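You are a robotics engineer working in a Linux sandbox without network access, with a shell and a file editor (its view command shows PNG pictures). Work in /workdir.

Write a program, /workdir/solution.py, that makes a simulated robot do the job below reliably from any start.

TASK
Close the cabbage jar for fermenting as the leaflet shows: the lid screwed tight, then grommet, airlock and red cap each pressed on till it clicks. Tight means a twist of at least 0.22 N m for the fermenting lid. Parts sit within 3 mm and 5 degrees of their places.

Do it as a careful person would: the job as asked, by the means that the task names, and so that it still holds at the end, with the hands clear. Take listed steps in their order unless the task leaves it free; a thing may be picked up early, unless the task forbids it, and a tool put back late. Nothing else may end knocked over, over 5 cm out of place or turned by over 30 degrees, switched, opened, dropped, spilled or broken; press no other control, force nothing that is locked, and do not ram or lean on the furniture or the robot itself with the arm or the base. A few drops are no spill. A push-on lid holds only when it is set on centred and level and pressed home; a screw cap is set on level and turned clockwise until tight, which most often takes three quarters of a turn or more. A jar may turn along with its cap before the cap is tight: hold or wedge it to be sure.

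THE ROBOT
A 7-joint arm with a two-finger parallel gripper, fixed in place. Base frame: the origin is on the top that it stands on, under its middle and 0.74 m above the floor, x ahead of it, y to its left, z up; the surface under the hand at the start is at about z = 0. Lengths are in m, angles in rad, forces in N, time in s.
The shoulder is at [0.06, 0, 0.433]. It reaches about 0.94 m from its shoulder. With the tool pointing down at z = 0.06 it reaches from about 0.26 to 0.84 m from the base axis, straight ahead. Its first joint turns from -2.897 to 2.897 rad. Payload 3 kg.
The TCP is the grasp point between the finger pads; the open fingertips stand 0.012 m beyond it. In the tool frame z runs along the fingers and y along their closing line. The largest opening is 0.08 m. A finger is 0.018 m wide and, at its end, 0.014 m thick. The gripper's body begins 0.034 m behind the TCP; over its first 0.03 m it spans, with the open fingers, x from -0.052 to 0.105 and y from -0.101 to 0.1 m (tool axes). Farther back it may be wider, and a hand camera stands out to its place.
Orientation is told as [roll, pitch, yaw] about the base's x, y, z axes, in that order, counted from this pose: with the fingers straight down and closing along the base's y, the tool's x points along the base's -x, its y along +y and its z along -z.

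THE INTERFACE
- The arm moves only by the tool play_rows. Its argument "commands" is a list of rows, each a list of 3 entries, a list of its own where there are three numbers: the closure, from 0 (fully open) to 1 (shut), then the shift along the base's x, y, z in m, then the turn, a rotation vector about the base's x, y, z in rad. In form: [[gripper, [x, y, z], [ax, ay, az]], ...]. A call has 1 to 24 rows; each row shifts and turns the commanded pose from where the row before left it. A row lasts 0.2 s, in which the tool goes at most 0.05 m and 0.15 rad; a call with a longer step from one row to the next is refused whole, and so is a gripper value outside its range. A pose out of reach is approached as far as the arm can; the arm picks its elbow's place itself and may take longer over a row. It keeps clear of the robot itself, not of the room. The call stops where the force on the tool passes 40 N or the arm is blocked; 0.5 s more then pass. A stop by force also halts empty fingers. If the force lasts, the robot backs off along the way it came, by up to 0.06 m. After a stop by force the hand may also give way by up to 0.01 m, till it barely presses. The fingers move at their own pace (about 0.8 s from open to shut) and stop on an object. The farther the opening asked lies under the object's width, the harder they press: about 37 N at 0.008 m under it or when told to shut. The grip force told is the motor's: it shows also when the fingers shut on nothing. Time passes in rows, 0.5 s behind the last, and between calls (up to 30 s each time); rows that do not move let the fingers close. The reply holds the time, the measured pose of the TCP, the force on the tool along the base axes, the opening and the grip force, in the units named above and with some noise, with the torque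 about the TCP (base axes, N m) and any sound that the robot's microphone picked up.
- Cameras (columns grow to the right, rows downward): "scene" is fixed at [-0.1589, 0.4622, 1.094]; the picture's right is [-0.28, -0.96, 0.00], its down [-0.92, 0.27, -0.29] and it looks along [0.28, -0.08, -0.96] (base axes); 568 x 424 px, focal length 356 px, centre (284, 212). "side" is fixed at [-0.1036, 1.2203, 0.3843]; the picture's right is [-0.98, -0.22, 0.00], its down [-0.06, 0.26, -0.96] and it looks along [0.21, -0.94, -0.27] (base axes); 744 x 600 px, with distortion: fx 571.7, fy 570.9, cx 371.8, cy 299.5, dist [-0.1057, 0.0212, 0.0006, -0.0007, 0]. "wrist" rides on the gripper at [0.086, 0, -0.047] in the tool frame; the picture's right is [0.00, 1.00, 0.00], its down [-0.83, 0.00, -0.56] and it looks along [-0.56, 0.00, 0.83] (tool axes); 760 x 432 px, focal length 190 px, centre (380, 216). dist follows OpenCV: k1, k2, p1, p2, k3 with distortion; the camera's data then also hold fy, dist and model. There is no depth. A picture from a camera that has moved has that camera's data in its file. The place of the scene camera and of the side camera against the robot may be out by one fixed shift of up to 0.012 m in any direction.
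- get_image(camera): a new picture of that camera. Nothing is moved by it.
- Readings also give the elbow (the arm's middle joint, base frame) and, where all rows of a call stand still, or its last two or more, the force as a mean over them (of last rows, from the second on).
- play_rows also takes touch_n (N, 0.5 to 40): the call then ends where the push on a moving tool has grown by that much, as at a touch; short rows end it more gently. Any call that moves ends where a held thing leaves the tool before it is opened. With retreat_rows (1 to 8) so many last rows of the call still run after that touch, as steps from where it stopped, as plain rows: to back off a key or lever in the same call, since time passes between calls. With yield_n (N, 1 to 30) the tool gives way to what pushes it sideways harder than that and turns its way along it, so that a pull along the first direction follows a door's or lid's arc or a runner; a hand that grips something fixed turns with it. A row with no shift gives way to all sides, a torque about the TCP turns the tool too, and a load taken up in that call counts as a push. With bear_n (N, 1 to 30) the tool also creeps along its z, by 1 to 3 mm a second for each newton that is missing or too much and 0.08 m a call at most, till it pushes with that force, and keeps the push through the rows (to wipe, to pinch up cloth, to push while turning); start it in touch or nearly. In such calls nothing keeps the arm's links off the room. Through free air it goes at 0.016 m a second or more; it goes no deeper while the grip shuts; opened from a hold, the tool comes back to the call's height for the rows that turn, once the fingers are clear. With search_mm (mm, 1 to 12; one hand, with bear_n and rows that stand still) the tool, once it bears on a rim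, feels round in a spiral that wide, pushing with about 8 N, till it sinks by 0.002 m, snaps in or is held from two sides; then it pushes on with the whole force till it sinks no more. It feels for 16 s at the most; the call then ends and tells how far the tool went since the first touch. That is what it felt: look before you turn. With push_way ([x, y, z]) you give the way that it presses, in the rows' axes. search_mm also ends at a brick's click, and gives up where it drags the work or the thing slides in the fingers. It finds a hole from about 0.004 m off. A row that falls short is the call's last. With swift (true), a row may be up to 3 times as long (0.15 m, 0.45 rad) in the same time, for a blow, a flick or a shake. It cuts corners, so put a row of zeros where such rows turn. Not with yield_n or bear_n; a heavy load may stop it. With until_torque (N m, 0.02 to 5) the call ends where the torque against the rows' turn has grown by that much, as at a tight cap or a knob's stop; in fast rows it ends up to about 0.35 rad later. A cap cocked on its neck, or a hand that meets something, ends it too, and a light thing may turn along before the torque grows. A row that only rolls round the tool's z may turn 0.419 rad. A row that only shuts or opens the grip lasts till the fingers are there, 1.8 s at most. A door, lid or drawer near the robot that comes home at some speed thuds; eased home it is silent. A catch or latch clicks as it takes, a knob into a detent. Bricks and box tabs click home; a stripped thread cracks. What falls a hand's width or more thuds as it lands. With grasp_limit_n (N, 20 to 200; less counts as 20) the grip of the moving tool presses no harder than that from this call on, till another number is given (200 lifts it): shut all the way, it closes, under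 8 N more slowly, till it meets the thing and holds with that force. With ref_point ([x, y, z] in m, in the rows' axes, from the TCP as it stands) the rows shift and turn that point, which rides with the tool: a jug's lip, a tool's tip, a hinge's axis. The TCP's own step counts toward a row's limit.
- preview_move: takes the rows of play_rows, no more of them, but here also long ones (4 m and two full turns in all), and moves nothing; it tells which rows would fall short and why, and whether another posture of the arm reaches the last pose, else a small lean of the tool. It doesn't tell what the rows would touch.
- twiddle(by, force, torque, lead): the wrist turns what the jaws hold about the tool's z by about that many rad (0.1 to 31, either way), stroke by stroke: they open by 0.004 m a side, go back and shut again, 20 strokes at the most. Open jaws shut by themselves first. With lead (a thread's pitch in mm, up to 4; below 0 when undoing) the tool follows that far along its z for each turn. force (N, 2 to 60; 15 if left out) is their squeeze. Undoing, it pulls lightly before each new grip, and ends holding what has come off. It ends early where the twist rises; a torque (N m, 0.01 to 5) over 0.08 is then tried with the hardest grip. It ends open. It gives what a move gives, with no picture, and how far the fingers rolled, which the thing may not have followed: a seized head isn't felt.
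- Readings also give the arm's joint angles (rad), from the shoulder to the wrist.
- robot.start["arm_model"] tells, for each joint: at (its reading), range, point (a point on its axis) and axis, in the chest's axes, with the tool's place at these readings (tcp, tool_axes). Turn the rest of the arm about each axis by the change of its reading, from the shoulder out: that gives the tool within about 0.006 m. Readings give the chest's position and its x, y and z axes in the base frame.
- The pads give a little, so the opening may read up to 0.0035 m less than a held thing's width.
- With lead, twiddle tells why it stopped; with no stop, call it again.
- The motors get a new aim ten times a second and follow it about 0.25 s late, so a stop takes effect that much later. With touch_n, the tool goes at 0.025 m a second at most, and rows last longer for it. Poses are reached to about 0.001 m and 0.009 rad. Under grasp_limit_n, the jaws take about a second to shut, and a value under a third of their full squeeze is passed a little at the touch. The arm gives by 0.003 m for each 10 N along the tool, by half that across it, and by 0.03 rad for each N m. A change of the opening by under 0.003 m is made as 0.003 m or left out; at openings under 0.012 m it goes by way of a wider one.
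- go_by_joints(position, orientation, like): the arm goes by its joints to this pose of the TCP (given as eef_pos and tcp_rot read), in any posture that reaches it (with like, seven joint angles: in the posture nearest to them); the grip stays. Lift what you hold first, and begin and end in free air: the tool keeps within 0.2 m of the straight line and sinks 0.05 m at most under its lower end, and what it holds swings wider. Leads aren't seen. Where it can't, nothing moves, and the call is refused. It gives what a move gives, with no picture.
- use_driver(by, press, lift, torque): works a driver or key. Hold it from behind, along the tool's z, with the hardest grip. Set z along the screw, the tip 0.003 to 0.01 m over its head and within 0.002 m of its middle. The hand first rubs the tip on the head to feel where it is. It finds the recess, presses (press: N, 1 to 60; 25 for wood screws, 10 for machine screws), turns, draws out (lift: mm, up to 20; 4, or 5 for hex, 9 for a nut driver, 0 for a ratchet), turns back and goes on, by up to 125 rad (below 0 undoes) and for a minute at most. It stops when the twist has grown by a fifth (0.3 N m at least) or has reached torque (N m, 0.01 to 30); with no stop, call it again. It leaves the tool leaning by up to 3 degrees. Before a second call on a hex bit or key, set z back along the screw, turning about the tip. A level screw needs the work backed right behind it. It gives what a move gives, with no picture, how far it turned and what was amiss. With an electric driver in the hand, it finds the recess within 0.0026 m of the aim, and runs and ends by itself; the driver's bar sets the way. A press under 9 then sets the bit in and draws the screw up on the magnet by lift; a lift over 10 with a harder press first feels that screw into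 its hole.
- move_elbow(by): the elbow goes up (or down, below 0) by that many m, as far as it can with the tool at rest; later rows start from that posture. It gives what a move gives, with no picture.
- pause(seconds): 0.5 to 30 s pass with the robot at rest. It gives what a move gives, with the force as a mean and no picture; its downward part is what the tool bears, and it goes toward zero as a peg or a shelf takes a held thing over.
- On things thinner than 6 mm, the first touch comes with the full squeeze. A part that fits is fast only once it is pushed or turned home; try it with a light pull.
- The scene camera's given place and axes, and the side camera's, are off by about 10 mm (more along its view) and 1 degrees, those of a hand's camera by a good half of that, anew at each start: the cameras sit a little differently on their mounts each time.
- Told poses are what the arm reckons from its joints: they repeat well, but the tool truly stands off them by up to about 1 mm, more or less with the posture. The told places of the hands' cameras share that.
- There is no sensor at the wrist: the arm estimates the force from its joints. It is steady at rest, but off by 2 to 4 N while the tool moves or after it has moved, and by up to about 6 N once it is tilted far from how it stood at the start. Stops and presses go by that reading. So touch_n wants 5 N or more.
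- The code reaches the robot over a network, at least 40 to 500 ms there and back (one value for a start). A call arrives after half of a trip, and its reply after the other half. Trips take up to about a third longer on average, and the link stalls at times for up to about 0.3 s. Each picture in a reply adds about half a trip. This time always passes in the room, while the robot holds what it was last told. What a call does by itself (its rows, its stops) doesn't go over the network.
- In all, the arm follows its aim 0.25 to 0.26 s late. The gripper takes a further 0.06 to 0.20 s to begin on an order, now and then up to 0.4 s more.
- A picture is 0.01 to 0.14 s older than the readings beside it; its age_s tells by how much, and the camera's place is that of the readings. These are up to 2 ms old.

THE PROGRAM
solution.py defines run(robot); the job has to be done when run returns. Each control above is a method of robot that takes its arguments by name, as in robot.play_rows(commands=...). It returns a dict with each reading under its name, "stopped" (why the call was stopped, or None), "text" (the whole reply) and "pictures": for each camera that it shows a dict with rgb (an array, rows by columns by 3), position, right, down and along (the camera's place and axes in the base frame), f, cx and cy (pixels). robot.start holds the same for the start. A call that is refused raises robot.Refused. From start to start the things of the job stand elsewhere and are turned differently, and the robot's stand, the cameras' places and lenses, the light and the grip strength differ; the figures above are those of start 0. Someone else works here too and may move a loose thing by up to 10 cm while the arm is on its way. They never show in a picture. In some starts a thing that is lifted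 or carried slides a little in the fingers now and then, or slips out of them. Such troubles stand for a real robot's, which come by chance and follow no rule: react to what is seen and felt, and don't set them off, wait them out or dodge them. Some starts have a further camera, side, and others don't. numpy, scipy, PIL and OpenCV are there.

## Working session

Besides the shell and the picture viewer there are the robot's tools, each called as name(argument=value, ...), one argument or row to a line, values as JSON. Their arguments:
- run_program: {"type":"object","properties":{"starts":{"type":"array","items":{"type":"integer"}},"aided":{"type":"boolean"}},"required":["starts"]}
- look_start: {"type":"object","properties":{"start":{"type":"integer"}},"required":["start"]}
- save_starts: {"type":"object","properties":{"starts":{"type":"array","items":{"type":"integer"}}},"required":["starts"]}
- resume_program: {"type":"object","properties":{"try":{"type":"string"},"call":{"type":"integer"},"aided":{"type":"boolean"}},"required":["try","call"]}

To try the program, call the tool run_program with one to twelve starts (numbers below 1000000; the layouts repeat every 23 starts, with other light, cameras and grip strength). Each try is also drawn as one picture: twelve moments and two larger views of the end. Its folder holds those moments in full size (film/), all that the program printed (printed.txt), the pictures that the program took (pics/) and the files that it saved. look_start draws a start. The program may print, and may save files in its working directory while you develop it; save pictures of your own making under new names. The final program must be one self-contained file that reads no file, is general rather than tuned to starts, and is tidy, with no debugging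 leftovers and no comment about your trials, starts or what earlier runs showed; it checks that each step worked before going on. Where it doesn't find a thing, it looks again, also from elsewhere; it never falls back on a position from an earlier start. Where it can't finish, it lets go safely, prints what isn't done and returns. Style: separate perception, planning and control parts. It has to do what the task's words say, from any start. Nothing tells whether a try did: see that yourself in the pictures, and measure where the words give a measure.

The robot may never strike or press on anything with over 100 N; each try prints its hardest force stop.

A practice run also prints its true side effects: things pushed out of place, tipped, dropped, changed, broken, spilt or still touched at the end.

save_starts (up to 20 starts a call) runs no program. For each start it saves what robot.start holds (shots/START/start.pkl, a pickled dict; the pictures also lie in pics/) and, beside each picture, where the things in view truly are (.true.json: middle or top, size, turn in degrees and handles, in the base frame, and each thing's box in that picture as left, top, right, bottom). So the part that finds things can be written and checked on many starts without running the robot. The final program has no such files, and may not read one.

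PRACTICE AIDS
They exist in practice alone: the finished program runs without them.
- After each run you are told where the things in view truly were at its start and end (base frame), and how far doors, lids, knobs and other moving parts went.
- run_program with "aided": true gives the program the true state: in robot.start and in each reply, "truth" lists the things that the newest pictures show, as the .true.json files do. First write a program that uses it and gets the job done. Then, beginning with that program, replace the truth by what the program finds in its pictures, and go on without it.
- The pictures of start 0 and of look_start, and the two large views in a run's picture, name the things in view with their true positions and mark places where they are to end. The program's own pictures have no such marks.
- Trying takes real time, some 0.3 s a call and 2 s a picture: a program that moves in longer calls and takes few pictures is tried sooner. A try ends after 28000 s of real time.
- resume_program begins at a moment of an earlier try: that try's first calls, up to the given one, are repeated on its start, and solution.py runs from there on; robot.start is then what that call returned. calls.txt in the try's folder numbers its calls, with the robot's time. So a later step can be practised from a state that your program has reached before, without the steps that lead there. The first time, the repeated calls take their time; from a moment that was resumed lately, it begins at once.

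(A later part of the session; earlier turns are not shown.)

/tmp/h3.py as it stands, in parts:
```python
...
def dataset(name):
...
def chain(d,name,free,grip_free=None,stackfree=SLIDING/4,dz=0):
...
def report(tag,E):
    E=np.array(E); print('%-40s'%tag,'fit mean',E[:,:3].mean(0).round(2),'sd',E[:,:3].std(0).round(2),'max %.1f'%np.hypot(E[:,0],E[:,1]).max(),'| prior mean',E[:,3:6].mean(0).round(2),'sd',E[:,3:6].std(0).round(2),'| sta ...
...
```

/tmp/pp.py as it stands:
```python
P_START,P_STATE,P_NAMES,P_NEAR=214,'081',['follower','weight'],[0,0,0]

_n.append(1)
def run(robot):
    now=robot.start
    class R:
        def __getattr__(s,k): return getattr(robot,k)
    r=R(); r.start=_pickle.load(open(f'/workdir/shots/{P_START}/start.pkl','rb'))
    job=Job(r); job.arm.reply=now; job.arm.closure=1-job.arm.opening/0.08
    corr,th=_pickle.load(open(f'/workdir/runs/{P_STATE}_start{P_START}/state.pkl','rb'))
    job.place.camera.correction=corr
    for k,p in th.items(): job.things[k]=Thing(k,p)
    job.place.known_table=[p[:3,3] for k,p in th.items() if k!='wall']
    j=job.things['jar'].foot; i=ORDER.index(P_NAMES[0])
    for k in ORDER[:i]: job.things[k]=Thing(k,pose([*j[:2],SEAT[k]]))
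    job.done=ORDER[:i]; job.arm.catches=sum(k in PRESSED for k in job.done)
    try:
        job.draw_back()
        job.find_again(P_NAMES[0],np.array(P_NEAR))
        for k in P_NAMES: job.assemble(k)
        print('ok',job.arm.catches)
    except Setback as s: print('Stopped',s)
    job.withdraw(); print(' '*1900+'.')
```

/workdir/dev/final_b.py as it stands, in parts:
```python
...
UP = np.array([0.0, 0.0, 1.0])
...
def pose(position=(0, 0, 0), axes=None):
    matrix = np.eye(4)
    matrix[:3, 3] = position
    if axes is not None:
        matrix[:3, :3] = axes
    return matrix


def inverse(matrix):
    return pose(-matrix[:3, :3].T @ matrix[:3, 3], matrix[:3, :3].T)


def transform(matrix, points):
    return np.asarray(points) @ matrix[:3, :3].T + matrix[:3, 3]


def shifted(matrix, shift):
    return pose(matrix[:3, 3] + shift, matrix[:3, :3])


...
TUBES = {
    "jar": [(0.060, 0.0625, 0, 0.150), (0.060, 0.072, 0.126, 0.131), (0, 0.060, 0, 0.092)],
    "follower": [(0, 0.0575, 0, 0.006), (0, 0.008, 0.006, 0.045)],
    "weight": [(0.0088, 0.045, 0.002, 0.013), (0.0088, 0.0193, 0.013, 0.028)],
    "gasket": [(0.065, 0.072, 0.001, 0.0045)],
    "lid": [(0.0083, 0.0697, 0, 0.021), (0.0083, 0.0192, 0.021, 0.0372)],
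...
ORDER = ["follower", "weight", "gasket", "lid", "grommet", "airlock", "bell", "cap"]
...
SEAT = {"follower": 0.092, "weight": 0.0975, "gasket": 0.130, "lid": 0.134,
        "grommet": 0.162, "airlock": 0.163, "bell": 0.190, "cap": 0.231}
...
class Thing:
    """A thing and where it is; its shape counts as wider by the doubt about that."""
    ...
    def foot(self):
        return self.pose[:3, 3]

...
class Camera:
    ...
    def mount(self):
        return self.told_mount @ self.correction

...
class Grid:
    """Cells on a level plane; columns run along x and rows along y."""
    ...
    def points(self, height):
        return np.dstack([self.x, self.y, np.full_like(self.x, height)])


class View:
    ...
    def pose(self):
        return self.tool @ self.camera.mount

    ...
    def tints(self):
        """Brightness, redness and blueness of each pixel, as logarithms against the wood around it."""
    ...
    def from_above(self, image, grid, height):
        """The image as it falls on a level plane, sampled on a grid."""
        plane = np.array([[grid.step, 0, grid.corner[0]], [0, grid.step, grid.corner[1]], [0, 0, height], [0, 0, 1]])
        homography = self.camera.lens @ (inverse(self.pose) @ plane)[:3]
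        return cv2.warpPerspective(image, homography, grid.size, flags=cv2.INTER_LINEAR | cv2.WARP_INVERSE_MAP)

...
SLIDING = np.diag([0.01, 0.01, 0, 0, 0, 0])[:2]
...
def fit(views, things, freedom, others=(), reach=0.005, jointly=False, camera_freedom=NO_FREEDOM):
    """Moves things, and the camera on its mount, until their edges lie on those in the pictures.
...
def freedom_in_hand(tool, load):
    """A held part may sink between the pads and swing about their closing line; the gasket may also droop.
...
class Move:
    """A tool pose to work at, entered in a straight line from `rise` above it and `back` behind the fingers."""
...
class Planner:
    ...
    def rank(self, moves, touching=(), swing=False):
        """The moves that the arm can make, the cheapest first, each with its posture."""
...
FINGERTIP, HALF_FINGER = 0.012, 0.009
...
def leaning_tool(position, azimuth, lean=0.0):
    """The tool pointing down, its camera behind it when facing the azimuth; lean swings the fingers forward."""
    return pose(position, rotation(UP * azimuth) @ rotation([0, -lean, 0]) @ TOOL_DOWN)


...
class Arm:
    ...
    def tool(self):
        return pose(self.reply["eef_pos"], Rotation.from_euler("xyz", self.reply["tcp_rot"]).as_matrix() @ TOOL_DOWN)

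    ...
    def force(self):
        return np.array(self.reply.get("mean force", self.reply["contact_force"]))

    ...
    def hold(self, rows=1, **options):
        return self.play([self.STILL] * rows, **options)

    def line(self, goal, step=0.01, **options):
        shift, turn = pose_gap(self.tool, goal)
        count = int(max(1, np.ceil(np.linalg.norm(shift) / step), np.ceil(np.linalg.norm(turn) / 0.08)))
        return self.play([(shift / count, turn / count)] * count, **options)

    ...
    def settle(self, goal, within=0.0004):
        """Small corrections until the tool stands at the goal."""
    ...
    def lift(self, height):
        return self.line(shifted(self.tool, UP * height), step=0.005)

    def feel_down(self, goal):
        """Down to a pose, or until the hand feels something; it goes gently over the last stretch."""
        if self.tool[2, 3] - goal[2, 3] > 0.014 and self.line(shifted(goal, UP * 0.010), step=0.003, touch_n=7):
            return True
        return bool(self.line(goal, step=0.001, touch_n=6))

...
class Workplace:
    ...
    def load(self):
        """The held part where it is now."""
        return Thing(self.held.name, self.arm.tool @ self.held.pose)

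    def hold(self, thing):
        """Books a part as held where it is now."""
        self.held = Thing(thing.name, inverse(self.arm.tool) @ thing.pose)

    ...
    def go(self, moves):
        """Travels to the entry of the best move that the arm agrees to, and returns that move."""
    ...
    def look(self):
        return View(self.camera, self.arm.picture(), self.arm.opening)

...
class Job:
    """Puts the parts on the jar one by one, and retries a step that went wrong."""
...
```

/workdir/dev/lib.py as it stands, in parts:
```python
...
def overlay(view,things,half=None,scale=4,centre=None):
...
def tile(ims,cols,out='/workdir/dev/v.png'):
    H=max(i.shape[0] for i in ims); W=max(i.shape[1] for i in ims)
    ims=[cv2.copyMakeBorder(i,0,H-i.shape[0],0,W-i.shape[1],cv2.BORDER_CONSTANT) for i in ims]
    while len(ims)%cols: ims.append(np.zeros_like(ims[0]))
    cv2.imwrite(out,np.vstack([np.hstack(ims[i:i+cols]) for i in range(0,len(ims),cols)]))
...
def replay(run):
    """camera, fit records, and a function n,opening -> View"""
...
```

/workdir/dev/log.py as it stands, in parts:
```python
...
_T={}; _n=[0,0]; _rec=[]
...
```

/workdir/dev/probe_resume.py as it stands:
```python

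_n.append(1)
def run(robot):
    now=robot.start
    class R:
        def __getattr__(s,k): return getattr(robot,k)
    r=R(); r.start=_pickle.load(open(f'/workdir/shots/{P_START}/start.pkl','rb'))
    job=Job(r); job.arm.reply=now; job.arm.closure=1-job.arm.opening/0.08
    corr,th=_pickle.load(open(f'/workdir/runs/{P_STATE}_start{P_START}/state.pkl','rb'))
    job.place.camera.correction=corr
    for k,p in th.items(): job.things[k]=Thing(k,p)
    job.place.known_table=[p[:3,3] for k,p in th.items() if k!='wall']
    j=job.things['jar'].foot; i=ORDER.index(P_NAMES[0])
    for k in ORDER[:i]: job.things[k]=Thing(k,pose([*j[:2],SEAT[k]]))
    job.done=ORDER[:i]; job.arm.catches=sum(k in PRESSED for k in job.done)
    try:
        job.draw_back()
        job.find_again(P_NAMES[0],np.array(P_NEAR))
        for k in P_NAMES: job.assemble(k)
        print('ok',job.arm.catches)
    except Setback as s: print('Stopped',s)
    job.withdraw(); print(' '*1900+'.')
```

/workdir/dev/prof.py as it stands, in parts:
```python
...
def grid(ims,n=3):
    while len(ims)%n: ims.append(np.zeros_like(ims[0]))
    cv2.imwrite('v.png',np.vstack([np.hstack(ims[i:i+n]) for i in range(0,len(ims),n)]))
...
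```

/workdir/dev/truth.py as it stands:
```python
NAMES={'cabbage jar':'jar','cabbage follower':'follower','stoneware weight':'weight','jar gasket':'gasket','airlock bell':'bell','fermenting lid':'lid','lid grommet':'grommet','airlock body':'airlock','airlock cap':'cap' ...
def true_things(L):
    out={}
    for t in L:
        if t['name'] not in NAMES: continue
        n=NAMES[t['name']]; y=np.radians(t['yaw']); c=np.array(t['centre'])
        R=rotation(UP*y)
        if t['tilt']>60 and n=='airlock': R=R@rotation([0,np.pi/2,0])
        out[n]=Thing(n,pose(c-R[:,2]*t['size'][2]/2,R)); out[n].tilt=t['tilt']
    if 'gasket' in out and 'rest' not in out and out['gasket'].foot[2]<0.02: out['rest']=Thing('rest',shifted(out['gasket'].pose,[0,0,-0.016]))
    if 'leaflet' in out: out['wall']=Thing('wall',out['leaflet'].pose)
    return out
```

```bash
cd /workdir; grep -n -A14 "set_on_jar bell" runs/080_start202/printed.txt | cut -c1-140 | tail -30; cat > /tmp/h5.py <<'EOF'
exec(open('/tmp/h3.py').read())
for name in ('follower','weight','lid','grommet','airlock','bell','cap'):
  D=dataset(name); print(name,len(D))
  for d in D:
    if name not in d['g']['truth']: continue
    p0=transform(inverse(d['vg'].tool),d['g']['truth'][name]['centre']); p1=transform(inverse(d['vb'].tool),d['b']['stack']['truth'][name]['centre'])
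    if np.linalg.norm(p1-p0)>0.0025:
        print('  ',d['run'],'slid',((p1-p0)*1000).round(1),'down at grip',(-d['vg'].tool[2,:3]).round(2),'at jar',(-d['vb'].tool[2,:3]).round(2),'tilt',d['b']['stack']['truth'][name]['tilt'])
EOF
python3 /tmp/h5.py
```

```text
12-  pic 9 fit bell 1 conf 0.56 moved [-1.1  0.3  0.1] err [ 3.7 -2.2 -2.4] tilt 0/23 w 0.0198
13-  pic 9 stack airlock conf [0.88] moved [-1.1  1.2  0. ] err [-2.5  0.9  1. ] tilt 0/0
14-  pic 10 fit bell 1 conf 0.55 moved [-0.2 -0.3 -0. ] err [ 3.4 -1.7 -1.8] tilt 0/23 w 0.0198
15-  pic 10 stack airlock conf [0.86] moved [-0.  -0.3  0. ] err [-2.5  0.5  1. ] tilt 0/0
16-   stop t 810.8 [0.3594, -0.0914, 0.2771] [0.0, -0.5, 2.3] stopped in row 6: the force on the tool changed by as much as was aske
17-   stop t 818.0 [0.3618, -0.0915, 0.2762] [0.4, -1.2, 1.8] stopped in row 7: the force on the tool changed by as much as was aske
18-   stop t 825.2 [0.3607, -0.09, 0.2768] [0.1, -0.2, 1.4] stopped in row 6: the force on the tool changed by as much as was aske
19-   stop t 832.4 [0.3598, -0.0898, 0.2766] [1.0, -1.9, 2.6] stopped in row 6: the force on the tool changed by as much as was aske
20-   stop t 839.8 [0.3588, -0.0919, 0.2764] [-1.3, -0.6, 1.0] stopped in row 7: the force on the tool changed by as much as was aske
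21-   stop t 847.1 [0.3581, -0.092, 0.2756] [-0.9, 1.3, 1.8] stopped in row 7: the force on the tool changed by as much as was aske
22-   stop t 851.7 [0.3608, -0.0925, 0.2746] [-1.4, 1.1, 1.5] stopped in row 7: the force on the tool changed by as much as was aske
23-bell: it caught on an edge
24-recover bell t 852.8 [ 0.36   -0.0922  0.2799]
25-find_jar_again bell t 855.5 [ 0.3601 -0.0928  0.3302]
--
27:set_on_jar bell t 866.9 [ 0.4028 -0.1031  0.2846]
28-  pic 13 fit bell 1 conf 0.29 moved [-1.8  0.8 -1.8] err [ 6.8 -3.2 -9.6] tilt 0/50 w 0.0198
29-  pic 13 fit bell 7 conf 0.41 moved [-4.3  2.2  3.6] err [ 4.3 -1.8 -4.2] tilt 12/50 w 0.0198
30-  pic 13 stack airlock conf [0.88] moved [-1.1  0.4  0. ] err [-2.6  0.6  1. ] tilt 0/0
31-  pic 14 fit bell 1 conf 0.39 moved [0.5 0.  1.4] err [ 4.8 -1.3 -1.8] tilt 0/39 w 0.0198
32-  pic 14 fit bell 7 conf 0.40 moved [-5.6  1.9 11. ] err [-1.3  0.6  7.8] tilt 23/39 w 0.0198
33-  pic 14 stack airlock conf [0.73] moved [0.  0.1 0. ] err [-2.6  0.7  1. ] tilt 0/0
34-  pic 15 fit bell 1 conf 0.42 moved [-0.5  0.4  0.2] err [-3.9  1.   7.6] tilt 0/16 w 0.0198
35-  pic 15 fit bell 7 conf 0.62 moved [-0.   0.2 -4.7] err [-3.5  0.7  2.7] tilt 12/16 w 0.0198
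36-  pic 15 stack airlock conf [0.83] moved [ 0.7 -0.5  0. ] err [-2.   0.2  1. ] tilt 0/0
37-  pic 16 fit bell 1 conf 0.64 moved [-0.1 -0.6  0.1] err [-4.2  0.3  1.2] tilt 0/4 w 0.0198
38-  pic 16 stack airlock conf [0.64] moved [-0.5 -0.6  0. ] err [-2.4 -0.4  1. ] tilt 0/0
39-let_go t 894.9 [ 0.3571 -0.0916  0.2583]
40-inspect bell t 898.8 [ 0.3565 -0.091   0.3028]
41-  pic 18 blue at 0.247 False
follower 46
   060_start62 slid [0.4 0.2 3.4] down at grip [ 0.14 -0.    0.99] at jar [ 0.14 -0.    0.99] tilt 0
   081_start214 slid [0.1 0.7 2.6] down at grip [ 0. -0.  1.] at jar [0. 0. 1.] tilt 0
   087_start234 slid [ 0.6 -0.4  6.1] down at grip [-0.  0.  1.] at jar [-0.01  0.    1.  ] tilt 0
weight 47
   060_start48 slid [-0.4 -0.   4.1] down at grip [-0.01  0.    1.  ] at jar [-0.01 -0.    1.  ] tilt 0
   062_start78 slid [-1.   0.1  2.9] down at grip [ 0. -0.  1.] at jar [0. 0. 1.] tilt 0
   081_start217 slid [-0.7 -0.1  2.7] down at grip [-0.01  0.    1.  ] at jar [-0.01  0.    1.  ] tilt 0
   081_start220 slid [ 2.4  1.3 -0.5] down at grip [-0.01 -0.    1.  ] at jar [-0.01 -0.01  1.  ] tilt 0
   085_start214 slid [-0.3  0.   3.7] down at grip [0.01 0.   1.  ] at jar [0.01 0.   1.  ] tilt 0
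   086_start214 slid [0.4 0.5 4.3] down at grip [0. 0. 1.] at jar [-0.  0.  1.] tilt 0
lid 45
   062_start78 slid [1.  0.9 3.7] down at grip [ 0. -0.  1.] at jar [ 0.01 -0.    1.  ] tilt 0
   081_start217 slid [0.2 0.3 2.7] down at grip [0. 0. 1.] at jar [-0.  0.  1.] tilt 0
   087_start226 slid [-1.8  0.8  3.6] down at grip [-0.01 -0.    1.  ] at jar [-0.01  0.    1.  ] tilt 0
   087_start233 slid [-0.1 -0.8  2.7] down at grip [0.   0.01 1.  ] at jar [0.   0.01 1.  ] tilt 1
grommet 42
   060_start67 slid [-1.4 -0.9  2.4] down at grip [-0.42 -0.    0.91] at jar [-0.45 -0.    0.89] tilt 1
   074_start208 slid [ 1.8 -0.2  1.7] down at grip [ 0.26 -0.    0.97] at jar [ 0.26 -0.01  0.97] tilt 1
   081_start222 slid [0.  0.3 3.3] down at grip [0.   0.01 1.  ] at jar [-0.    0.01  1.  ] tilt 0
   084_start216 slid [ -99.3  216.4 -153.5] down at grip [-0. -0.  1.] at jar [-0.21 -0.    0.98] tilt 0
airlock 44
   060_start48 slid [-4.2  0.8 -0.1] down at grip [ 0.   -0.02  1.  ] at jar [-1.    0.02 -0.02] tilt 2
   081_start220 slid [ 2.1  1.5 -0.4] down at grip [-0.65  0.    0.76] at jar [0.79 0.01 0.61] tilt 2
   081_start221 slid [-2.   1.3 -0.7] down at grip [-0.   -0.03  1.  ] at jar [-1.   -0.01  0.  ] tilt 0
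   087_start225 slid [-4.4  0.5  0.3] down at grip [-0. -0.  1.] at jar [-1.    0.01 -0.05] tilt 3
   087_start230 slid [-5.7  2.1 -1.1] down at grip [0.01 0.04 1.  ] at jar [-1.   -0.01  0.  ] tilt 1
   087_start233 slid [-2.4 -1.8  0.5] down at grip [0.   0.07 1.  ] at jar [-1.    0.01 -0.  ] tilt 1
bell 44
   087_start233 slid [-3.2  0.3  0.1] down at grip [0. 0. 1.] at jar [ 0. -0.  1.] tilt 0
cap 44
   067_start70 slid [ 289.3  232.6 -226.3] down at grip [-0.    0.01  1.  ] at jar [-0.21  0.    0.98] tilt 0
   078_start202 slid [ 1.  -2.6 -1.2] down at grip [0.26 0.01 0.97] at jar [0.26 0.   0.97] tilt 0
   087_start230 slid [-0.5  1.2  2.4] down at grip [0.14 0.   0.99] at jar [0.14 0.   0.99] tilt 1
```

```bash
cd /workdir; cat > /tmp/h6.py <<'EOF'
exec(open('/tmp/h3.py').read())
from collections import Counter
off={}
for run in sorted(os.listdir('runs')):
    if int(run[:3])<60 or not os.path.exists(f'runs/{run}/fits.pkl'): continue
    rec=pickle.load(open(f'runs/{run}/fits.pkl','rb'))[3]; T=rec[-1]['truth']
    if 'cap' not in T or 'jar' not in T or T['cap']['centre'][2]<0.2: continue
    for k in ORDER:
        if k in T: off.setdefault(k,[]).append((round(float(np.hypot(*(np.array(T[k]['centre'])-T['jar']['centre'])[:2]))*1000,1),T[k]['tilt']))
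    if 'weight' in T and 'follower' in T: off.setdefault('w-f',[]).append((round(float(np.hypot(*(np.array(T['weight']['centre'])-T['follower']['centre'])[:2]))*1000,1),0))
for k,v in off.items(): print(k,sorted(Counter(a for a,b in v).items()),'tilt',sorted(Counter(b for a,b in v).items()))
EOF
python3 /tmp/h6.py
cat > /tmp/h7.py <<'EOF'
exec(open('/tmp/h3.py').read())
def mk2(ac,al):
    def f(tool,load):
        F=freedom_in_hand(tool,load).copy(); F[0]*=ac/0.001; F[2]*=al/0.002; return F
    return f
for name in ('follower','weight','cap','lid'):
    D=[d for d in dataset(name) if d['run'][:3] not in('080','067','084')]; print(name,len(D))
    for gf in (None,False):
        for ac,al in ((0.001,0.002),(0.0002,0.0002)):
            report(f'{gf} {ac}',[chain(d,name,mk2(ac,al),grip_free=gf) for d in D])
EOF
time python3 /tmp/h7.py
```

```text
follower [(0.0, 17), (1.0, 19), (1.4, 5), (2.0, 1), (2.2, 2)] tilt [(0, 44)]
weight [(0.0, 6), (1.0, 20), (1.4, 7), (2.0, 5), (2.2, 4), (3.0, 1), (3.6, 1)] tilt [(0, 44)]
gasket [(0.0, 14), (1.0, 17), (1.4, 10), (2.0, 1), (2.2, 2)] tilt [(0, 44)]
lid [(0.0, 44)] tilt [(0, 44)]
grommet [(0.0, 42), (1.0, 2)] tilt [(0, 44)]
airlock [(0.0, 42), (1.0, 2)] tilt [(0, 44)]
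bell [(0.0, 3), (1.0, 16), (1.4, 7), (2.0, 6), (2.2, 6), (2.8, 2), (3.0, 3), (3.2, 1)] tilt [(0, 38), (1, 1), (3, 1), (5, 1), (6, 1), (10, 1), (11, 1)]
cap [(0.0, 35), (1.0, 9)] tilt [(0, 44)]
w-f [(0.0, 14), (1.0, 21), (1.4, 8), (2.0, 1)] tilt [(0, 44)]
follower 46
None 0.001                               fit mean [-0.65  0.96 -0.85] sd [5.05 7.07 0.61] max 59.3 | prior mean [-0.89  1.01 -0.14] sd [5.02 7.06 1.14] | stack sd [5.2  6.95]
None 0.0002                              fit mean [-0.78  0.97 -0.92] sd [4.94 7.09 0.59] max 59.1 | prior mean [-0.87  1.02 -0.14] sd [4.93 7.09 1.14] | stack sd [5.11 6.98]
False 0.001                              fit mean [-0.66  0.96 -0.86] sd [5.05 7.07 0.61] max 59.3 | prior mean [-0.86  1.18 -0.14] sd [5.05 7.07 1.14] | stack sd [5.2  6.95]
False 0.0002                             fit mean [-0.77  0.97 -0.92] sd [4.94 7.09 0.59] max 59.1 | prior mean [-0.85  1.19 -0.14] sd [4.96 7.1  1.14] | stack sd [5.11 6.98]
weight 47
None 0.001                               fit mean [ 0.13 -0.03  0.3 ] sd [0.47 0.35 0.75] max 1.2 | prior mean [ 0.17 -0.01  0.38] sd [0.63 0.35 1.21] | stack sd [0.74 0.48]
None 0.0002                              fit mean [ 0.09 -0.02  0.29] sd [0.6  0.35 0.71] max 2.0 | prior mean [ 0.17 -0.01  0.38] sd [0.62 0.35 1.21] | stack sd [0.74 0.48]
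False 0.001                              fit mean [ 0.13 -0.02  0.3 ] sd [0.47 0.34 0.77] max 1.2 | prior mean [-0.09  0.14  0.38] sd [0.53 0.63 1.21] | stack sd [0.74 0.48]
False 0.0002                             fit mean [ 0.09 -0.02  0.32] sd [0.5  0.35 0.72] max 1.6 | prior mean [-0.09  0.14  0.38] sd [0.53 0.63 1.21] | stack sd [0.74 0.48]
cap 43
None 0.001                               fit mean [-0.66  0.03 -0.11] sd [0.75 0.44 0.78] max 3.1 | prior mean [-0.51  0.   -0.1 ] sd [0.83 0.46 0.53] | stack sd [0.76 0.68]
None 0.0002                              fit mean [-0.51 -0.   -0.18] sd [0.77 0.47 0.54] max 2.5 | prior mean [-0.51 -0.   -0.1 ] sd [0.83 0.46 0.53] | stack sd [0.76 0.68]
False 0.001                              fit mean [-0.65  0.03 -0.11] sd [0.74 0.44 0.78] max 3.1 | prior mean [-0.27  0.04 -0.1 ] sd [0.44 0.76 0.53] | stack sd [0.76 0.68]
False 0.0002                             fit mean [-0.37  0.04 -0.26] sd [0.47 0.42 0.65] max 1.7 | prior mean [-0.27  0.04 -0.1 ] sd [0.44 0.76 0.53] | stack sd [0.76 0.68]
lid 45
None 0.001                               fit mean [-0.53  0.14 -0.11] sd [0.93 0.95 0.65] max 3.4 | prior mean [-0.37  0.16  0.08] sd [1.06 0.95 0.96] | stack sd [0.87 1.13]
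None 0.0002                              fit mean [-0.5   0.12 -0.18] sd [0.97 0.93 0.59] max 3.6 | prior mean [-0.39  0.14  0.08] sd [1.07 0.93 0.96] | stack sd [0.88 1.12]
False 0.001                              fit mean [-0.53  0.15 -0.11] sd [0.93 0.94 0.65] max 3.5 | prior mean [-0.26  0.15  0.08] sd [1.06 1.05 0.96] | stack sd [0.87 1.13]
False 0.0002                             fit mean [-0.43  0.1  -0.19] sd [0.94 1.09 0.56] max 4.0 | prior mean [-0.26  0.1   0.08] sd [1.08 1.14 0.96] | stack sd [0.9  1.16]
real	4m9.177s
user	4m8.657s
sys	0m0.612s
```

```bash
cd /workdir; cat > /tmp/h8.py <<'EOF'
exec(open('/tmp/h3.py').read())
for run in sorted(os.listdir('runs')):
    if int(run[:3])<50 or not os.path.exists(f'runs/{run}/fits.pkl'): continue
    rec=pickle.load(open(f'runs/{run}/fits.pkl','rb'))[3]; T=rec[-1]['truth']
    if 'cap' not in T or 'jar' not in T or T['cap']['centre'][2]<0.2: continue
    def hist(k):
        H=[]
        for r in rec:
            t=r['truth']
            if k in t and 'jar' in t and np.hypot(*(np.array(t[k]['centre'])-t['jar']['centre'])[:2])<0.02:
                d=np.round((np.array(t[k]['centre'])-np.array(t['jar']['centre'])*(1,1,0))*1000).astype(int); e=(*map(int,d),t[k]['tilt'])
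                if not H or H[-1][1]!=e: H.append((r['views'][0][0],e))
        return H
    b=hist('bell')
    if b and (np.hypot(*b[-1][1][:2])>2.5 or b[-1][1][3]>0): print(run,'bell',b[-5:])
    w=hist('weight')
    if w and np.hypot(*w[-1][1][:2])>2.1: print(run,'weight',w[:6],'\n     follower',hist('follower')[:6])
EOF
python3 /tmp/h8.py
```

```text
054_start13 bell [(101, (-5, -3, 241, 180)), (102, (-5, -3, 241, 178)), (112, (-5, -3, 241, 179)), (113, (-6, -1, 241, 179)), (116, (-5, -1, 241, 179))]
056_start13 bell [(92, (2, 0, 280, 0)), (93, (1, 1, 264, 0)), (96, (3, 1, 208, 0))]
058_start52 bell [(59, (1, 0, 280, 0)), (60, (-2, -3, 265, 0)), (63, (-1, -1, 208, 9)), (67, (-1, -2, 208, 6))]
058_start53 bell [(84, (-1, 0, 277, 3)), (85, (1, 2, 269, 3)), (88, (2, 2, 208, 0))]
060_start62 bell [(68, (0, -1, 282, 0)), (69, (-1, 1, 266, 0)), (72, (-2, 2, 208, 0))]
060_start68 bell [(58, (1, -2, 281, 0)), (59, (1, 0, 266, 0)), (62, (2, 0, 208, 11)), (66, (2, 0, 208, 10))]
060_start89 bell [(75, (-2, -1, 281, 0)), (76, (-2, -1, 267, 0)), (79, (-2, 1, 208, 6)), (83, (-2, 1, 208, 5))]
062_start70 bell [(109, (-2, 0, 208, 0)), (111, (-2, 1, 208, 0)), (113, (-3, 0, 208, 0)), (115, (-2, 0, 208, 0)), (117, (-3, 0, 208, 0))]
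074_start200 bell [(85, (-1, -1, 281, 0)), (86, (0, -1, 266, 0)), (89, (0, -1, 208, 11))]
078_start206 weight [(27, (-1, 0, 185, 1)), (28, (0, 2, 172, 1)), (29, (0, 3, 111, 0)), (41, (0, 2, 111, 0)), (43, (0, 3, 111, 0))] 
     follower [(21, (0, 1, 193, 0)), (22, (0, 1, 182, 0)), (23, (0, 1, 115, 0)), (29, (0, 2, 115, 0)), (41, (0, 1, 115, 0)), (43, (0, 2, 115, 0))]
081_start213 bell [(59, (1, -1, 282, 0)), (60, (-1, -3, 267, 0)), (63, (-1, -2, 208, 3))]
081_start219 bell [(76, (0, -1, 281, 0)), (77, (-2, -1, 266, 0)), (80, (-3, 0, 208, 2)), (84, (-3, 0, 208, 1))]
081_start220 bell [(58, (0, 2, 281, 5)), (59, (0, 0, 266, 5)), (62, (0, 2, 208, 6))]
085_start214 bell [(69, (0, 0, 281, 0)), (70, (1, 3, 265, 0)), (73, (0, 3, 208, 0))]
085_start214 weight [(29, (2, 1, 183, 0)), (30, (2, 2, 171, 0)), (31, (2, 1, 111, 0)), (45, (3, 2, 111, 0))] 
     follower [(23, (2, 0, 195, 0)), (24, (1, 0, 181, 0)), (25, (1, 0, 115, 0)), (45, (2, 1, 115, 0))]
087_start224 bell [(77, (0, 0, 281, 0)), (78, (-2, 1, 264, 0)), (81, (-2, 2, 208, 0))]
087_start225 weight [(20, (1, 0, 186, 0)), (21, (0, -1, 170, 0)), (22, (0, -1, 111, 0)), (34, (-3, 2, 111, 0)), (36, (-1, 1, 111, 0)), (46, (-2, 1, 111, 0))] 
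     follower [(14, (0, 0, 195, 0)), (15, (0, 0, 181, 0)), (16, (0, 0, 115, 0)), (34, (-2, 1, 115, 0)), (36, (-1, 1, 115, 0))]
087_start228 weight [(20, (0, -2, 186, 0)), (21, (1, -2, 173, 0)), (22, (1, -2, 111, 0)), (44, (2, -2, 111, 0)), (46, (1, -2, 111, 0))] 
     follower [(14, (0, -2, 195, 0)), (15, (0, -1, 182, 0)), (16, (0, -1, 115, 0)), (22, (1, -2, 115, 0)), (46, (0, -1, 115, 0))]
087_start231 weight [(29, (1, 0, 186, 0)), (30, (0, 1, 172, 0)), (31, (0, 1, 111, 0)), (45, (1, 2, 111, 0))] 
     follower [(14, (0, 0, 195, 0)), (15, (-1, 0, 182, 0)), (16, (0, 0, 115, 0)), (45, (0, 1, 115, 0))]
087_start232 weight [(29, (2, -1, 186, 0)), (30, (0, 0, 172, 0)), (31, (1, 0, 111, 0)), (45, (2, -1, 111, 0))] 
     follower [(14, (1, -1, 195, 0)), (15, (0, 0, 181, 0)), (16, (0, 0, 115, 0)), (45, (0, -1, 115, 0))]
087_start234 bell [(78, (2, 0, 281, 0)), (79, (1, -1, 266, 0)), (82, (3, -1, 208, 0))]
```

```bash
cd /workdir; grep -A12 "set_on_jar bell" runs/074_start200/printed.txt | cut -c1-140; grep -A9 "set_on_jar bell" runs/060_start68/printed.txt | cut -c1-140; cat > /tmp/h9.py <<'EOF'
exec(open('/tmp/h3.py').read())
ims=[]
for run,ns in (('074_start200',(87,88)),('060_start68',(60,61)),('087_start234',(80,81)),('087_start226',(61,62))):
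    cam,rec,view=replay(run)
    for n in ns:
        r=[q for q in rec if q['views'][0][0]>n and 'airlock' in q['truth']][0]; c=np.array(r['truth']['airlock']['centre'])
        ims.append(overlay(view(n,0.08),[],half=40,scale=4,centre=c+UP*0.03))
tile(ims,4)
EOF
python3 /tmp/h9.py
```

```text
set_on_jar bell t 1013.9 [ 0.2408 -0.5482  0.1095]
  pic 85 fit bell 1 conf 0.76 moved [-0.9 -0.1  0.9] err [0.1 0.5 0.1] tilt 0/0 w 0.0203
  pic 85 stack airlock conf [0.71] moved [ 0.2 -0.3  0. ] err [ 0.1 -0.8  1. ] tilt 0/0
  pic 86 fit bell 1 conf 0.75 moved [ 0.  -0.1 -0.4] err [-0.1 -0.5  0.2] tilt 0/0 w 0.0203
  pic 86 stack airlock conf [0.64] moved [-0.  -0.1  0. ] err [ 0.1 -1.   1. ] tilt 0/0
let_go t 1035.2 [ 0.3435 -0.196   0.2563]
inspect bell t 1039.4 [ 0.3436 -0.1955  0.3012]
  pic 88 blue at 0.247 False
  pic 88 blue at 0.227 True
press_home bell t 1050.7 [ 0.343  -0.1957  0.2846]
take cap t 1050.7 [ 0.343  -0.1957  0.2846]
  pic 89 fit cap 1 conf 0.75 moved [-0.   0.5  0. ] err [ 0.6 -0.   0. ] tilt 0/0 w 0.0617
  pic 90 fit cap 1 conf 0.86 moved [ 0.5 -0.2  0. ] err [ 1.  -0.2  0. ] tilt 0/0 w 0.0409
set_on_jar bell t 688.4 [0.1833 0.3944 0.1097]
  pic 58 fit bell 1 conf 0.73 moved [ 0.6 -0.7  0.5] err [ 0.3 -0.8 -0.2] tilt 0/0 w 0.0198
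  pic 58 stack airlock conf [0.87] moved [-0.5  0.6  0. ] err [ 0.4 -1.5  1. ] tilt 0/0
  pic 59 fit bell 1 conf 0.72 moved [ 0.1 -0.2 -0.1] err [-0.5 -1.2  0.2] tilt 0/0 w 0.0198
  pic 59 stack airlock conf [0.84] moved [-0.1 -0.1  0. ] err [ 0.2 -1.6  1. ] tilt 0/0
let_go t 712.5 [0.3185 0.4131 0.2569]
inspect bell t 716.1 [0.3183 0.4121 0.3019]
  pic 61 blue at 0.247 False
  pic 61 blue at 0.227 True
press_home bell t 732.7 [0.3171 0.4107 0.285 ]
```

View /workdir/dev/v.png

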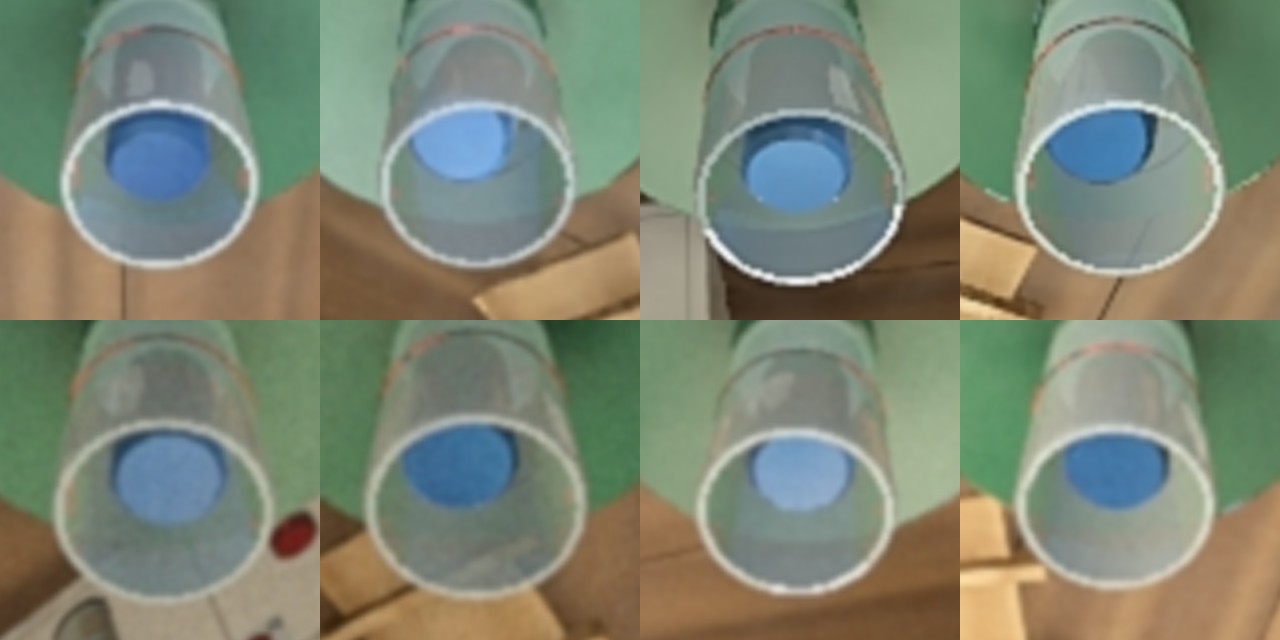

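```bash
cd /workdir; cat dev/res.sh; cat dev/mk.sh; ls shots | tr '\n' ' '; awk '$2>1028 && $2<1056' runs/074_start200/calls.txt; awk '$2>705 && $2<738' runs/060_start68/calls.txt;  awk '$2>1076 && $2<1100' runs/087_start234/calls.txt
```

```text
#!/bin/bash
# res.sh START STATE_RUN "['names']" "[near]"
cd /workdir; echo "P_START,P_STATE,P_NAMES,P_NEAR=$1,'$2',$3,$4" > /tmp/pp.py; cat dev/probe_resume.py >> /tmp/pp.py; dev/mk.sh log /tmp/pp.py
#!/bin/bash
# "mk.sh" builds the plain program, "mk.sh log" adds development logging
cd /workdir
if [ "$1" = log ]; then cat src/*.py dev/truth.py dev/log.py $2 > solution.py; else cat src/*.py > solution.py; fi
python3 -c "import ast;ast.parse(open('solution.py').read())"; wc -l solution.py
0 1 10 11 12 13 14 15 16 17 18 19 2 20 200 202 206 208 209 21 214 215 216 22 3 4 5 6 7 70 8 9 543 1028.7 s play_rows
544 1029.8 s play_rows
545 1032.3 s play_rows
546 1035.2 s play_rows
547 1036.5 s play_rows
548 1039.4 s play_rows
549 1041.0 s play_rows
550 1043.0 s go_by_joints
551 1044.4 s play_rows
552 1044.8 s get_image
553 1047.2 s go_by_joints
554 1049.4 s go_by_joints
555 1050.7 s play_rows
556 1051.1 s get_image
557 1053.2 s play_rows
558 1055.4 s go_by_joints
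433 705.7 s play_rows
434 706.5 s play_rows
435 707.2 s play_rows
436 708.0 s play_rows
437 710.0 s play_rows
438 712.5 s play_rows
439 713.7 s play_rows
440 716.1 s play_rows
441 717.6 s play_rows
442 719.5 s go_by_joints
443 721.3 s go_by_joints
444 723.2 s go_by_joints
445 725.0 s go_by_joints
446 726.9 s go_by_joints
447 727.9 s play_rows
448 728.0 s get_image
449 729.9 s go_by_joints
450 731.8 s go_by_joints
451 732.7 s play_rows
452 732.9 s get_image
453 735.0 s play_rows
454 737.2 s go_by_joints
544 1076.1 s play_rows
545 1078.7 s play_rows
546 1081.7 s play_rows
547 1083.1 s play_rows
548 1085.9 s play_rows
549 1087.9 s play_rows
550 1089.5 s go_by_joints
551 1090.9 s play_rows
552 1091.3 s get_image
553 1093.8 s go_by_joints
554 1096.1 s go_by_joints
555 1097.4 s play_rows
556 1097.9 s get_image
```

```bash
cd /workdir; cat > dev/probe_bell.py <<'EOF'

_n.append(1); _n.append(1)
TUBES['bell']=[(0,0.0105,0.0003,0.033),(0,0.009,0.033,0.036)]
TUBES['rim']=[(0.0163,0.0178,0.0775,0.078)]
def setup(robot):
    class R:
        def __getattr__(s,k): return getattr(robot,k)
    r=R(); r.start=_pickle.load(open(f'/workdir/shots/{P_START}/start.pkl','rb'))
    job=Job(r); now=robot.start
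    if 'gripper_width' not in now or 'joint angles' not in now: now=robot.pause(seconds=0.5)
    job.arm.reply=now; job.arm.closure=1-job.arm.opening/0.08
    corr,th=_pickle.load(open(f'/workdir/runs/{P_STATE}_start{P_START}/state.pkl','rb'))
    job.place.camera.correction=corr
    for k,p in th.items(): job.things[k]=Thing(k,p)
    job.place.known_table=[p[:3,3] for k,p in th.items() if k!='wall']
    job.things['jar']=Thing('jar',pose([*P_JAR,0]))
    for k in ORDER[:6]: job.things[k]=Thing(k,pose([*P_JAR,SEAT[k]]))
    job.things.pop('bell'); job.arm.catches=2
    return job
def tr():
    b,a=_T['bell'],_T['airlock']; return np.round((np.array(b['centre'])-np.array(a['centre'])*(1,1,0))*1000),'tilt',b['tilt'],a['tilt'],_T['grommet']['centre'][2]
def above(job):
    eye=job.place.camera.mount[:3,3]; c=job.things['airlock'].foot*(1,1,0)
    moves=[Move(leaning_tool(c+UP*0.305,az,-0.2)@pose(-eye),0.03) for az in np.radians(np.arange(0,360,10))]
    job.place.go(job.planner.rank(moves)); v=job.place.look()
    (rim,),c1=fit([v],[Thing('rim',job.things['airlock'].pose)],SLIDING/4,[],0.003)
    b=Thing('bell',pose([*rim.foot[:2],0.190]))
    (b,),c2=fit([v],[b],SLIDING/3,[],0.003)
    off=(b.foot-rim.foot)*(1,1,0)
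    print('  measured',np.round(off[:2]*1000,1),'conf',c1.round(2),c2.round(2),'truth',*tr())
    return rim.foot*(1,1,0),off
def drag(job,c,off,ease=0.0013):
    arm=job.arm; op=0.03
    moves=[Move(leaning_tool(c+off/2+UP*(0.226+FINGERTIP),az)@pose([0,-op/2-0.007,0]),op,0.025) for az in np.radians(np.arange(0,360,10))]
    m=job.place.go(job.planner.rank(moves,['airlock','bell']))
    arm.settle(shifted(m.tool,UP*0.005)); t=arm.feel_down(shifted(m.tool,-UP*0.003))
    arm.hold(3); print('  touched',t,'at',round(arm.tool[2,3]-FINGERTIP,4),arm.force.round(1))
    arm.line(shifted(arm.tool,UP*ease),step=0.001); arm.hold(3); print('  eased',round(arm.tool[2,3]-FINGERTIP,4),arm.force.round(1))
    p=arm.tool[:3,3]; arm.line(shifted(arm.tool,-off),step=0.0005); arm.hold(3); print('  dragged',np.round((arm.tool[:3,3]-p)*1000,1),arm.force.round(1))
    arm.lift(0.025)
def run(robot):
    job=setup(robot)
    for i in range(3):
        c,off=above(job)
        if i<2: drag(job,c,off if i==0 else np.array([0.002,0,0]),0.0005)
    print(' '*1500+'.') if P_PAD else None
EOF
echo "P_START,P_STATE,P_JAR,P_PAD=200,'074',(0.343,-0.1957),0" > /tmp/pp.py; cat dev/probe_bell.py >> /tmp/pp.py; dev/mk.sh log /tmp/pp.py
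```

```text
2240 solution.py
```

resume_program(
  try="074_start200",
  call=555,
  aided=true,
)

```text
start 200: the program ran to its end; ended at 1124 s after 47 calls; force stops 0; side effects: none; picture: runs/090_start200/film.png
truly, at the start (base frame, m): cabbage jar middle [0.343, -0.195, 0.075], turned -14.0 degrees; cabbage follower middle [0.261, 0.049, 0.023], turned -170.0 degrees; stoneware weight middle [0.204, 0.201, 0.014], turned 27.0 degrees; jar gasket middle [0.545, 0.02, 0.018], turned -124.0 degrees; airlock bell middle [0.24, -0.548, 0.018], turned 114.0 degrees; fermenting lid middle [0.32, -0.435, 0.019], turned 101.0 degrees; lid grommet middle [0.208, -0.247, 0.009], turned 110.0 degrees; airlock body middle [0.187, -0.56, 0.018], turned 2.0 degrees; airlock cap middle [0.489, -0.538, 0.006], turned -121.0 degrees; gasket rest middle [0.545, 0.02, 0.008], turned -124.0 degrees
truly, at the end (base frame, m): cabbage jar middle [0.343, -0.195, 0.075], turned -15.0 degrees; cabbage follower middle [0.343, -0.195, 0.115], turned 125.0 degrees; stoneware weight middle [0.343, -0.195, 0.111], turned 176.0 degrees; jar gasket middle [0.343, -0.195, 0.132], turned -153.0 degrees; airlock bell middle [0.342, -0.198, 0.208], turned 147.0 degrees; fermenting lid middle [0.343, -0.195, 0.153], turned -60.0 degrees; lid grommet middle [0.343, -0.195, 0.171], turned 162.0 degrees; airlock body middle [0.343, -0.195, 0.201], turned 12.0 degrees; airlock cap middle [0.489, -0.538, 0.006], turned -121.0 degrees; gasket rest middle [0.545, 0.02, 0.008], turned -124.0 degrees; airlock block middle [0.184, -0.425, 0.012], turned -93.0 degrees; sauerkraut leaflet middle [0.642, -0.543, 0.133], turned -90.0 degrees
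  measured [-0.8 -2.2] conf [0.56] [0.42] truth [  0.  -1. 208.] tilt 11 0 0.171
   stop t 1072.1 [0.3597, -0.2115, 0.239] [-1.9, -0.7, 1.9] stopped in row 7: the force on the tool changed by as much as was aske
  touched True at 0.227 [-2.  -0.8  1.7]
  eased 0.2275 [-2.1 -1.   1.3]
  dragged [1.  2.2 0. ] [-2.1 -2.4  0.3]
  measured [-0.  -2.5] conf [0.57] [0.77] truth [  0.  -3. 208.] tilt 4 0 0.171
   stop t 1105.3 [0.3637, -0.2079, 0.2384] [-1.3, 0.7, 2.0] stopped in row 9: the force on the tool changed by as much as was aske
  touched True at 0.2264 [-1.2  0.7  1.8]
  eased 0.2262 [-1.2  0.4  0.7]
  dragged [-2.2  0.1  0.1] [-0.6  0.8  0.6]
  measured [-0.1 -1. ] conf [0.59] [0.5] truth [ -1.  -3. 208.] tilt 0 0 0.171
```

```bash
cd /workdir; cat > /tmp/h10.py <<'EOF'
exec(open('/tmp/h3.py').read())
TUBES['bell']=[(0,0.0105,0.0003,0.033),(0,0.009,0.033,0.036)]
TUBES['rim']=[(0.0163,0.0178,0.0775,0.078)]
cam,rec,view=replay(sys.argv[1]); ims=[]
files=sorted(glob.glob(f'runs/{sys.argv[1]}/pics/*_wrist.png')); print(files); first=len(files)-1-max(r['views'][0][0] for r in rec) if rec else 0
EOF
ls runs/090_start200 runs/090_start200/pics; cat > /tmp/crop.py <<'EOF'
import cv2,sys,glob,numpy as np
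ims=[]
for f in sorted(glob.glob(f'/workdir/runs/{sys.argv[1]}/pics/*_wrist.png'))[int(sys.argv[2]):]:
    im=cv2.imread(f); b=(im[...,0].astype(int)-im[...,2]>50).astype(np.uint8); n,l,st,c=cv2.connectedComponentsWithStats(b); i=1+np.argmax(st[1:,4]); x,y=c[i].astype(int)
    im=cv2.copyMakeBorder(im,70,70,70,70,0); ims.append(cv2.resize(im[y:y+140,x:x+140],None,fx=3,fy=3,interpolation=cv2.INTER_CUBIC))
while len(ims)%3: ims.append(0*ims[0])
cv2.imwrite('/workdir/dev/v.png',np.vstack([np.hstack(ims[i:i+3]) for i in range(0,len(ims),3)]))
EOF
python3 /tmp/crop.py 090_start200 -3
```

```text
runs/090_start200:
calls.txt
film
film.png
pics
printed.txt
solution.py

runs/090_start200/pics:
612_wrist.json
612_wrist.png
633_wrist.json
633_wrist.png
655_wrist.json
655_wrist.png
```

View /workdir/dev/v.png

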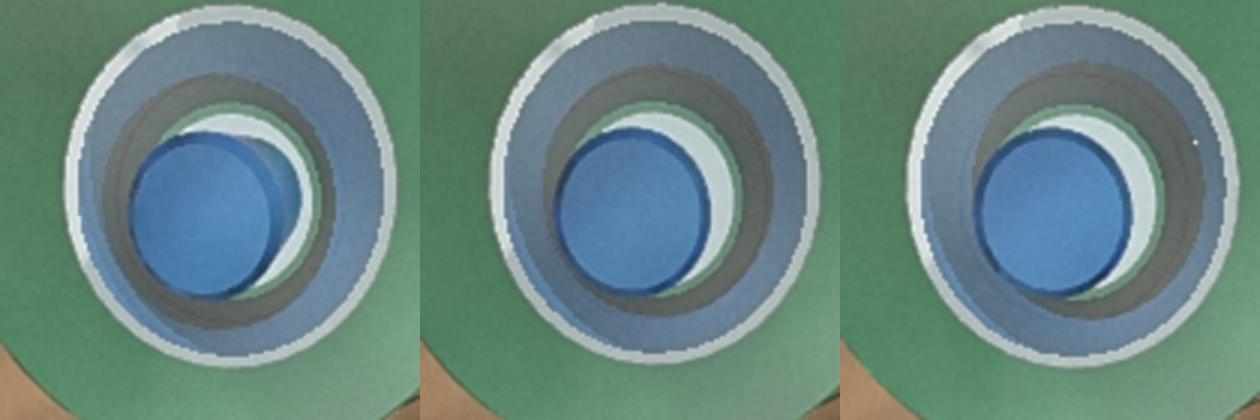

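```bash
cd /workdir; python3 - <<'EOF'
s=open('dev/probe_bell.py').read()
a=s.index("    b=Thing('bell',pose([*rim.foot"); b=s.index("    print('  measured'")
s=s[:a]+'''    grid=Grid(rim.foot,0.016,0.0003)
    blue=v.from_above(v.tints[...,2]-v.tints[...,1],grid,0.224)>0.85
    off=(grid.points(0)[blue].mean(0)-rim.foot)*(1,1,0); c2=np.array(np.sqrt(blue.sum()/np.pi)*0.3)
'''+s[b:]
s=s.replace("drag(job,c,off if i==0 else np.array([0.002,0,0]),0.0005)","drag(job,c,off,-0.0008)")
open('dev/probe_bell.py','w').write(s)
EOF
echo "P_START,P_STATE,P_JAR,P_PAD=200,'074',(0.343,-0.1957),0" > /tmp/pp.py; cat dev/probe_bell.py >> /tmp/pp.py; dev/mk.sh log /tmp/pp.py
```

```text
2240 solution.py
```

resume_program(
  try="074_start200",
  call=555,
  aided=true,
)

```text
start 200: the program ran to its end; ended at 1118 s after 41 calls; force stops 0; side effects: none; picture: runs/091_start200/film.png
truly, at the start (base frame, m): cabbage jar middle [0.343, -0.195, 0.075], turned -14.0 degrees; cabbage follower middle [0.261, 0.049, 0.023], turned -170.0 degrees; stoneware weight middle [0.204, 0.201, 0.014], turned 27.0 degrees; jar gasket middle [0.545, 0.02, 0.018], turned -124.0 degrees; airlock bell middle [0.24, -0.548, 0.018], turned 114.0 degrees; fermenting lid middle [0.32, -0.435, 0.019], turned 101.0 degrees; lid grommet middle [0.208, -0.247, 0.009], turned 110.0 degrees; airlock body middle [0.187, -0.56, 0.018], turned 2.0 degrees; airlock cap middle [0.489, -0.538, 0.006], turned -121.0 degrees; gasket rest middle [0.545, 0.02, 0.008], turned -124.0 degrees
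truly, at the end (base frame, m): cabbage jar middle [0.343, -0.195, 0.075], turned -15.0 degrees; cabbage follower middle [0.343, -0.195, 0.115], turned 125.0 degrees; stoneware weight middle [0.343, -0.195, 0.111], turned 176.0 degrees; jar gasket middle [0.343, -0.195, 0.132], turned -153.0 degrees; airlock bell middle [0.341, -0.194, 0.208], turned 147.0 degrees; fermenting lid middle [0.343, -0.195, 0.153], turned -60.0 degrees; lid grommet middle [0.343, -0.195, 0.171], turned 162.0 degrees; airlock body middle [0.343, -0.195, 0.201], turned 12.0 degrees; airlock cap middle [0.489, -0.538, 0.006], turned -121.0 degrees; gasket rest middle [0.545, 0.02, 0.008], turned -124.0 degrees; airlock block middle [0.184, -0.425, 0.012], turned -93.0 degrees; sauerkraut leaflet middle [0.642, -0.543, 0.133], turned -90.0 degrees
  measured [ 2.2 -2.1] conf [0.59] 12.16 truth [  0.  -1. 208.] tilt 11 0 0.171
   stop t 1069.4 [0.3643, -0.207, 0.2382] [-1.0, -1.7, 1.5] stopped in row 9: the force on the tool changed by as much as was aske
  touched True at 0.2264 [-0.8 -1.8  0.3]
  eased 0.2263 [-1.  -1.7  2.2]
  dragged [-2.   1.4 -0.1] [ 0.7 -2.6  2.2]
  measured [-0.2 -3.7] conf [0.59] 11.82 truth [ -2.  -2. 208.] tilt 0 0 0.171
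   stop t 1099.2 [0.3607, -0.2123, 0.2382] [-1.8, -0.4, 2.1] stopped in row 9: the force on the tool changed by as much as was aske
  touched True at 0.2262 [-1.8 -0.3  2. ]
  eased 0.2261 [-2.1 -0.2  3.8]
  dragged [0.5 3.4 0. ] [-2.2 -0.6  3.1]
  measured [0.5 1.1] conf [0.58] 11.45 truth [ -2.   1. 208.] tilt 0 0 0.171
```

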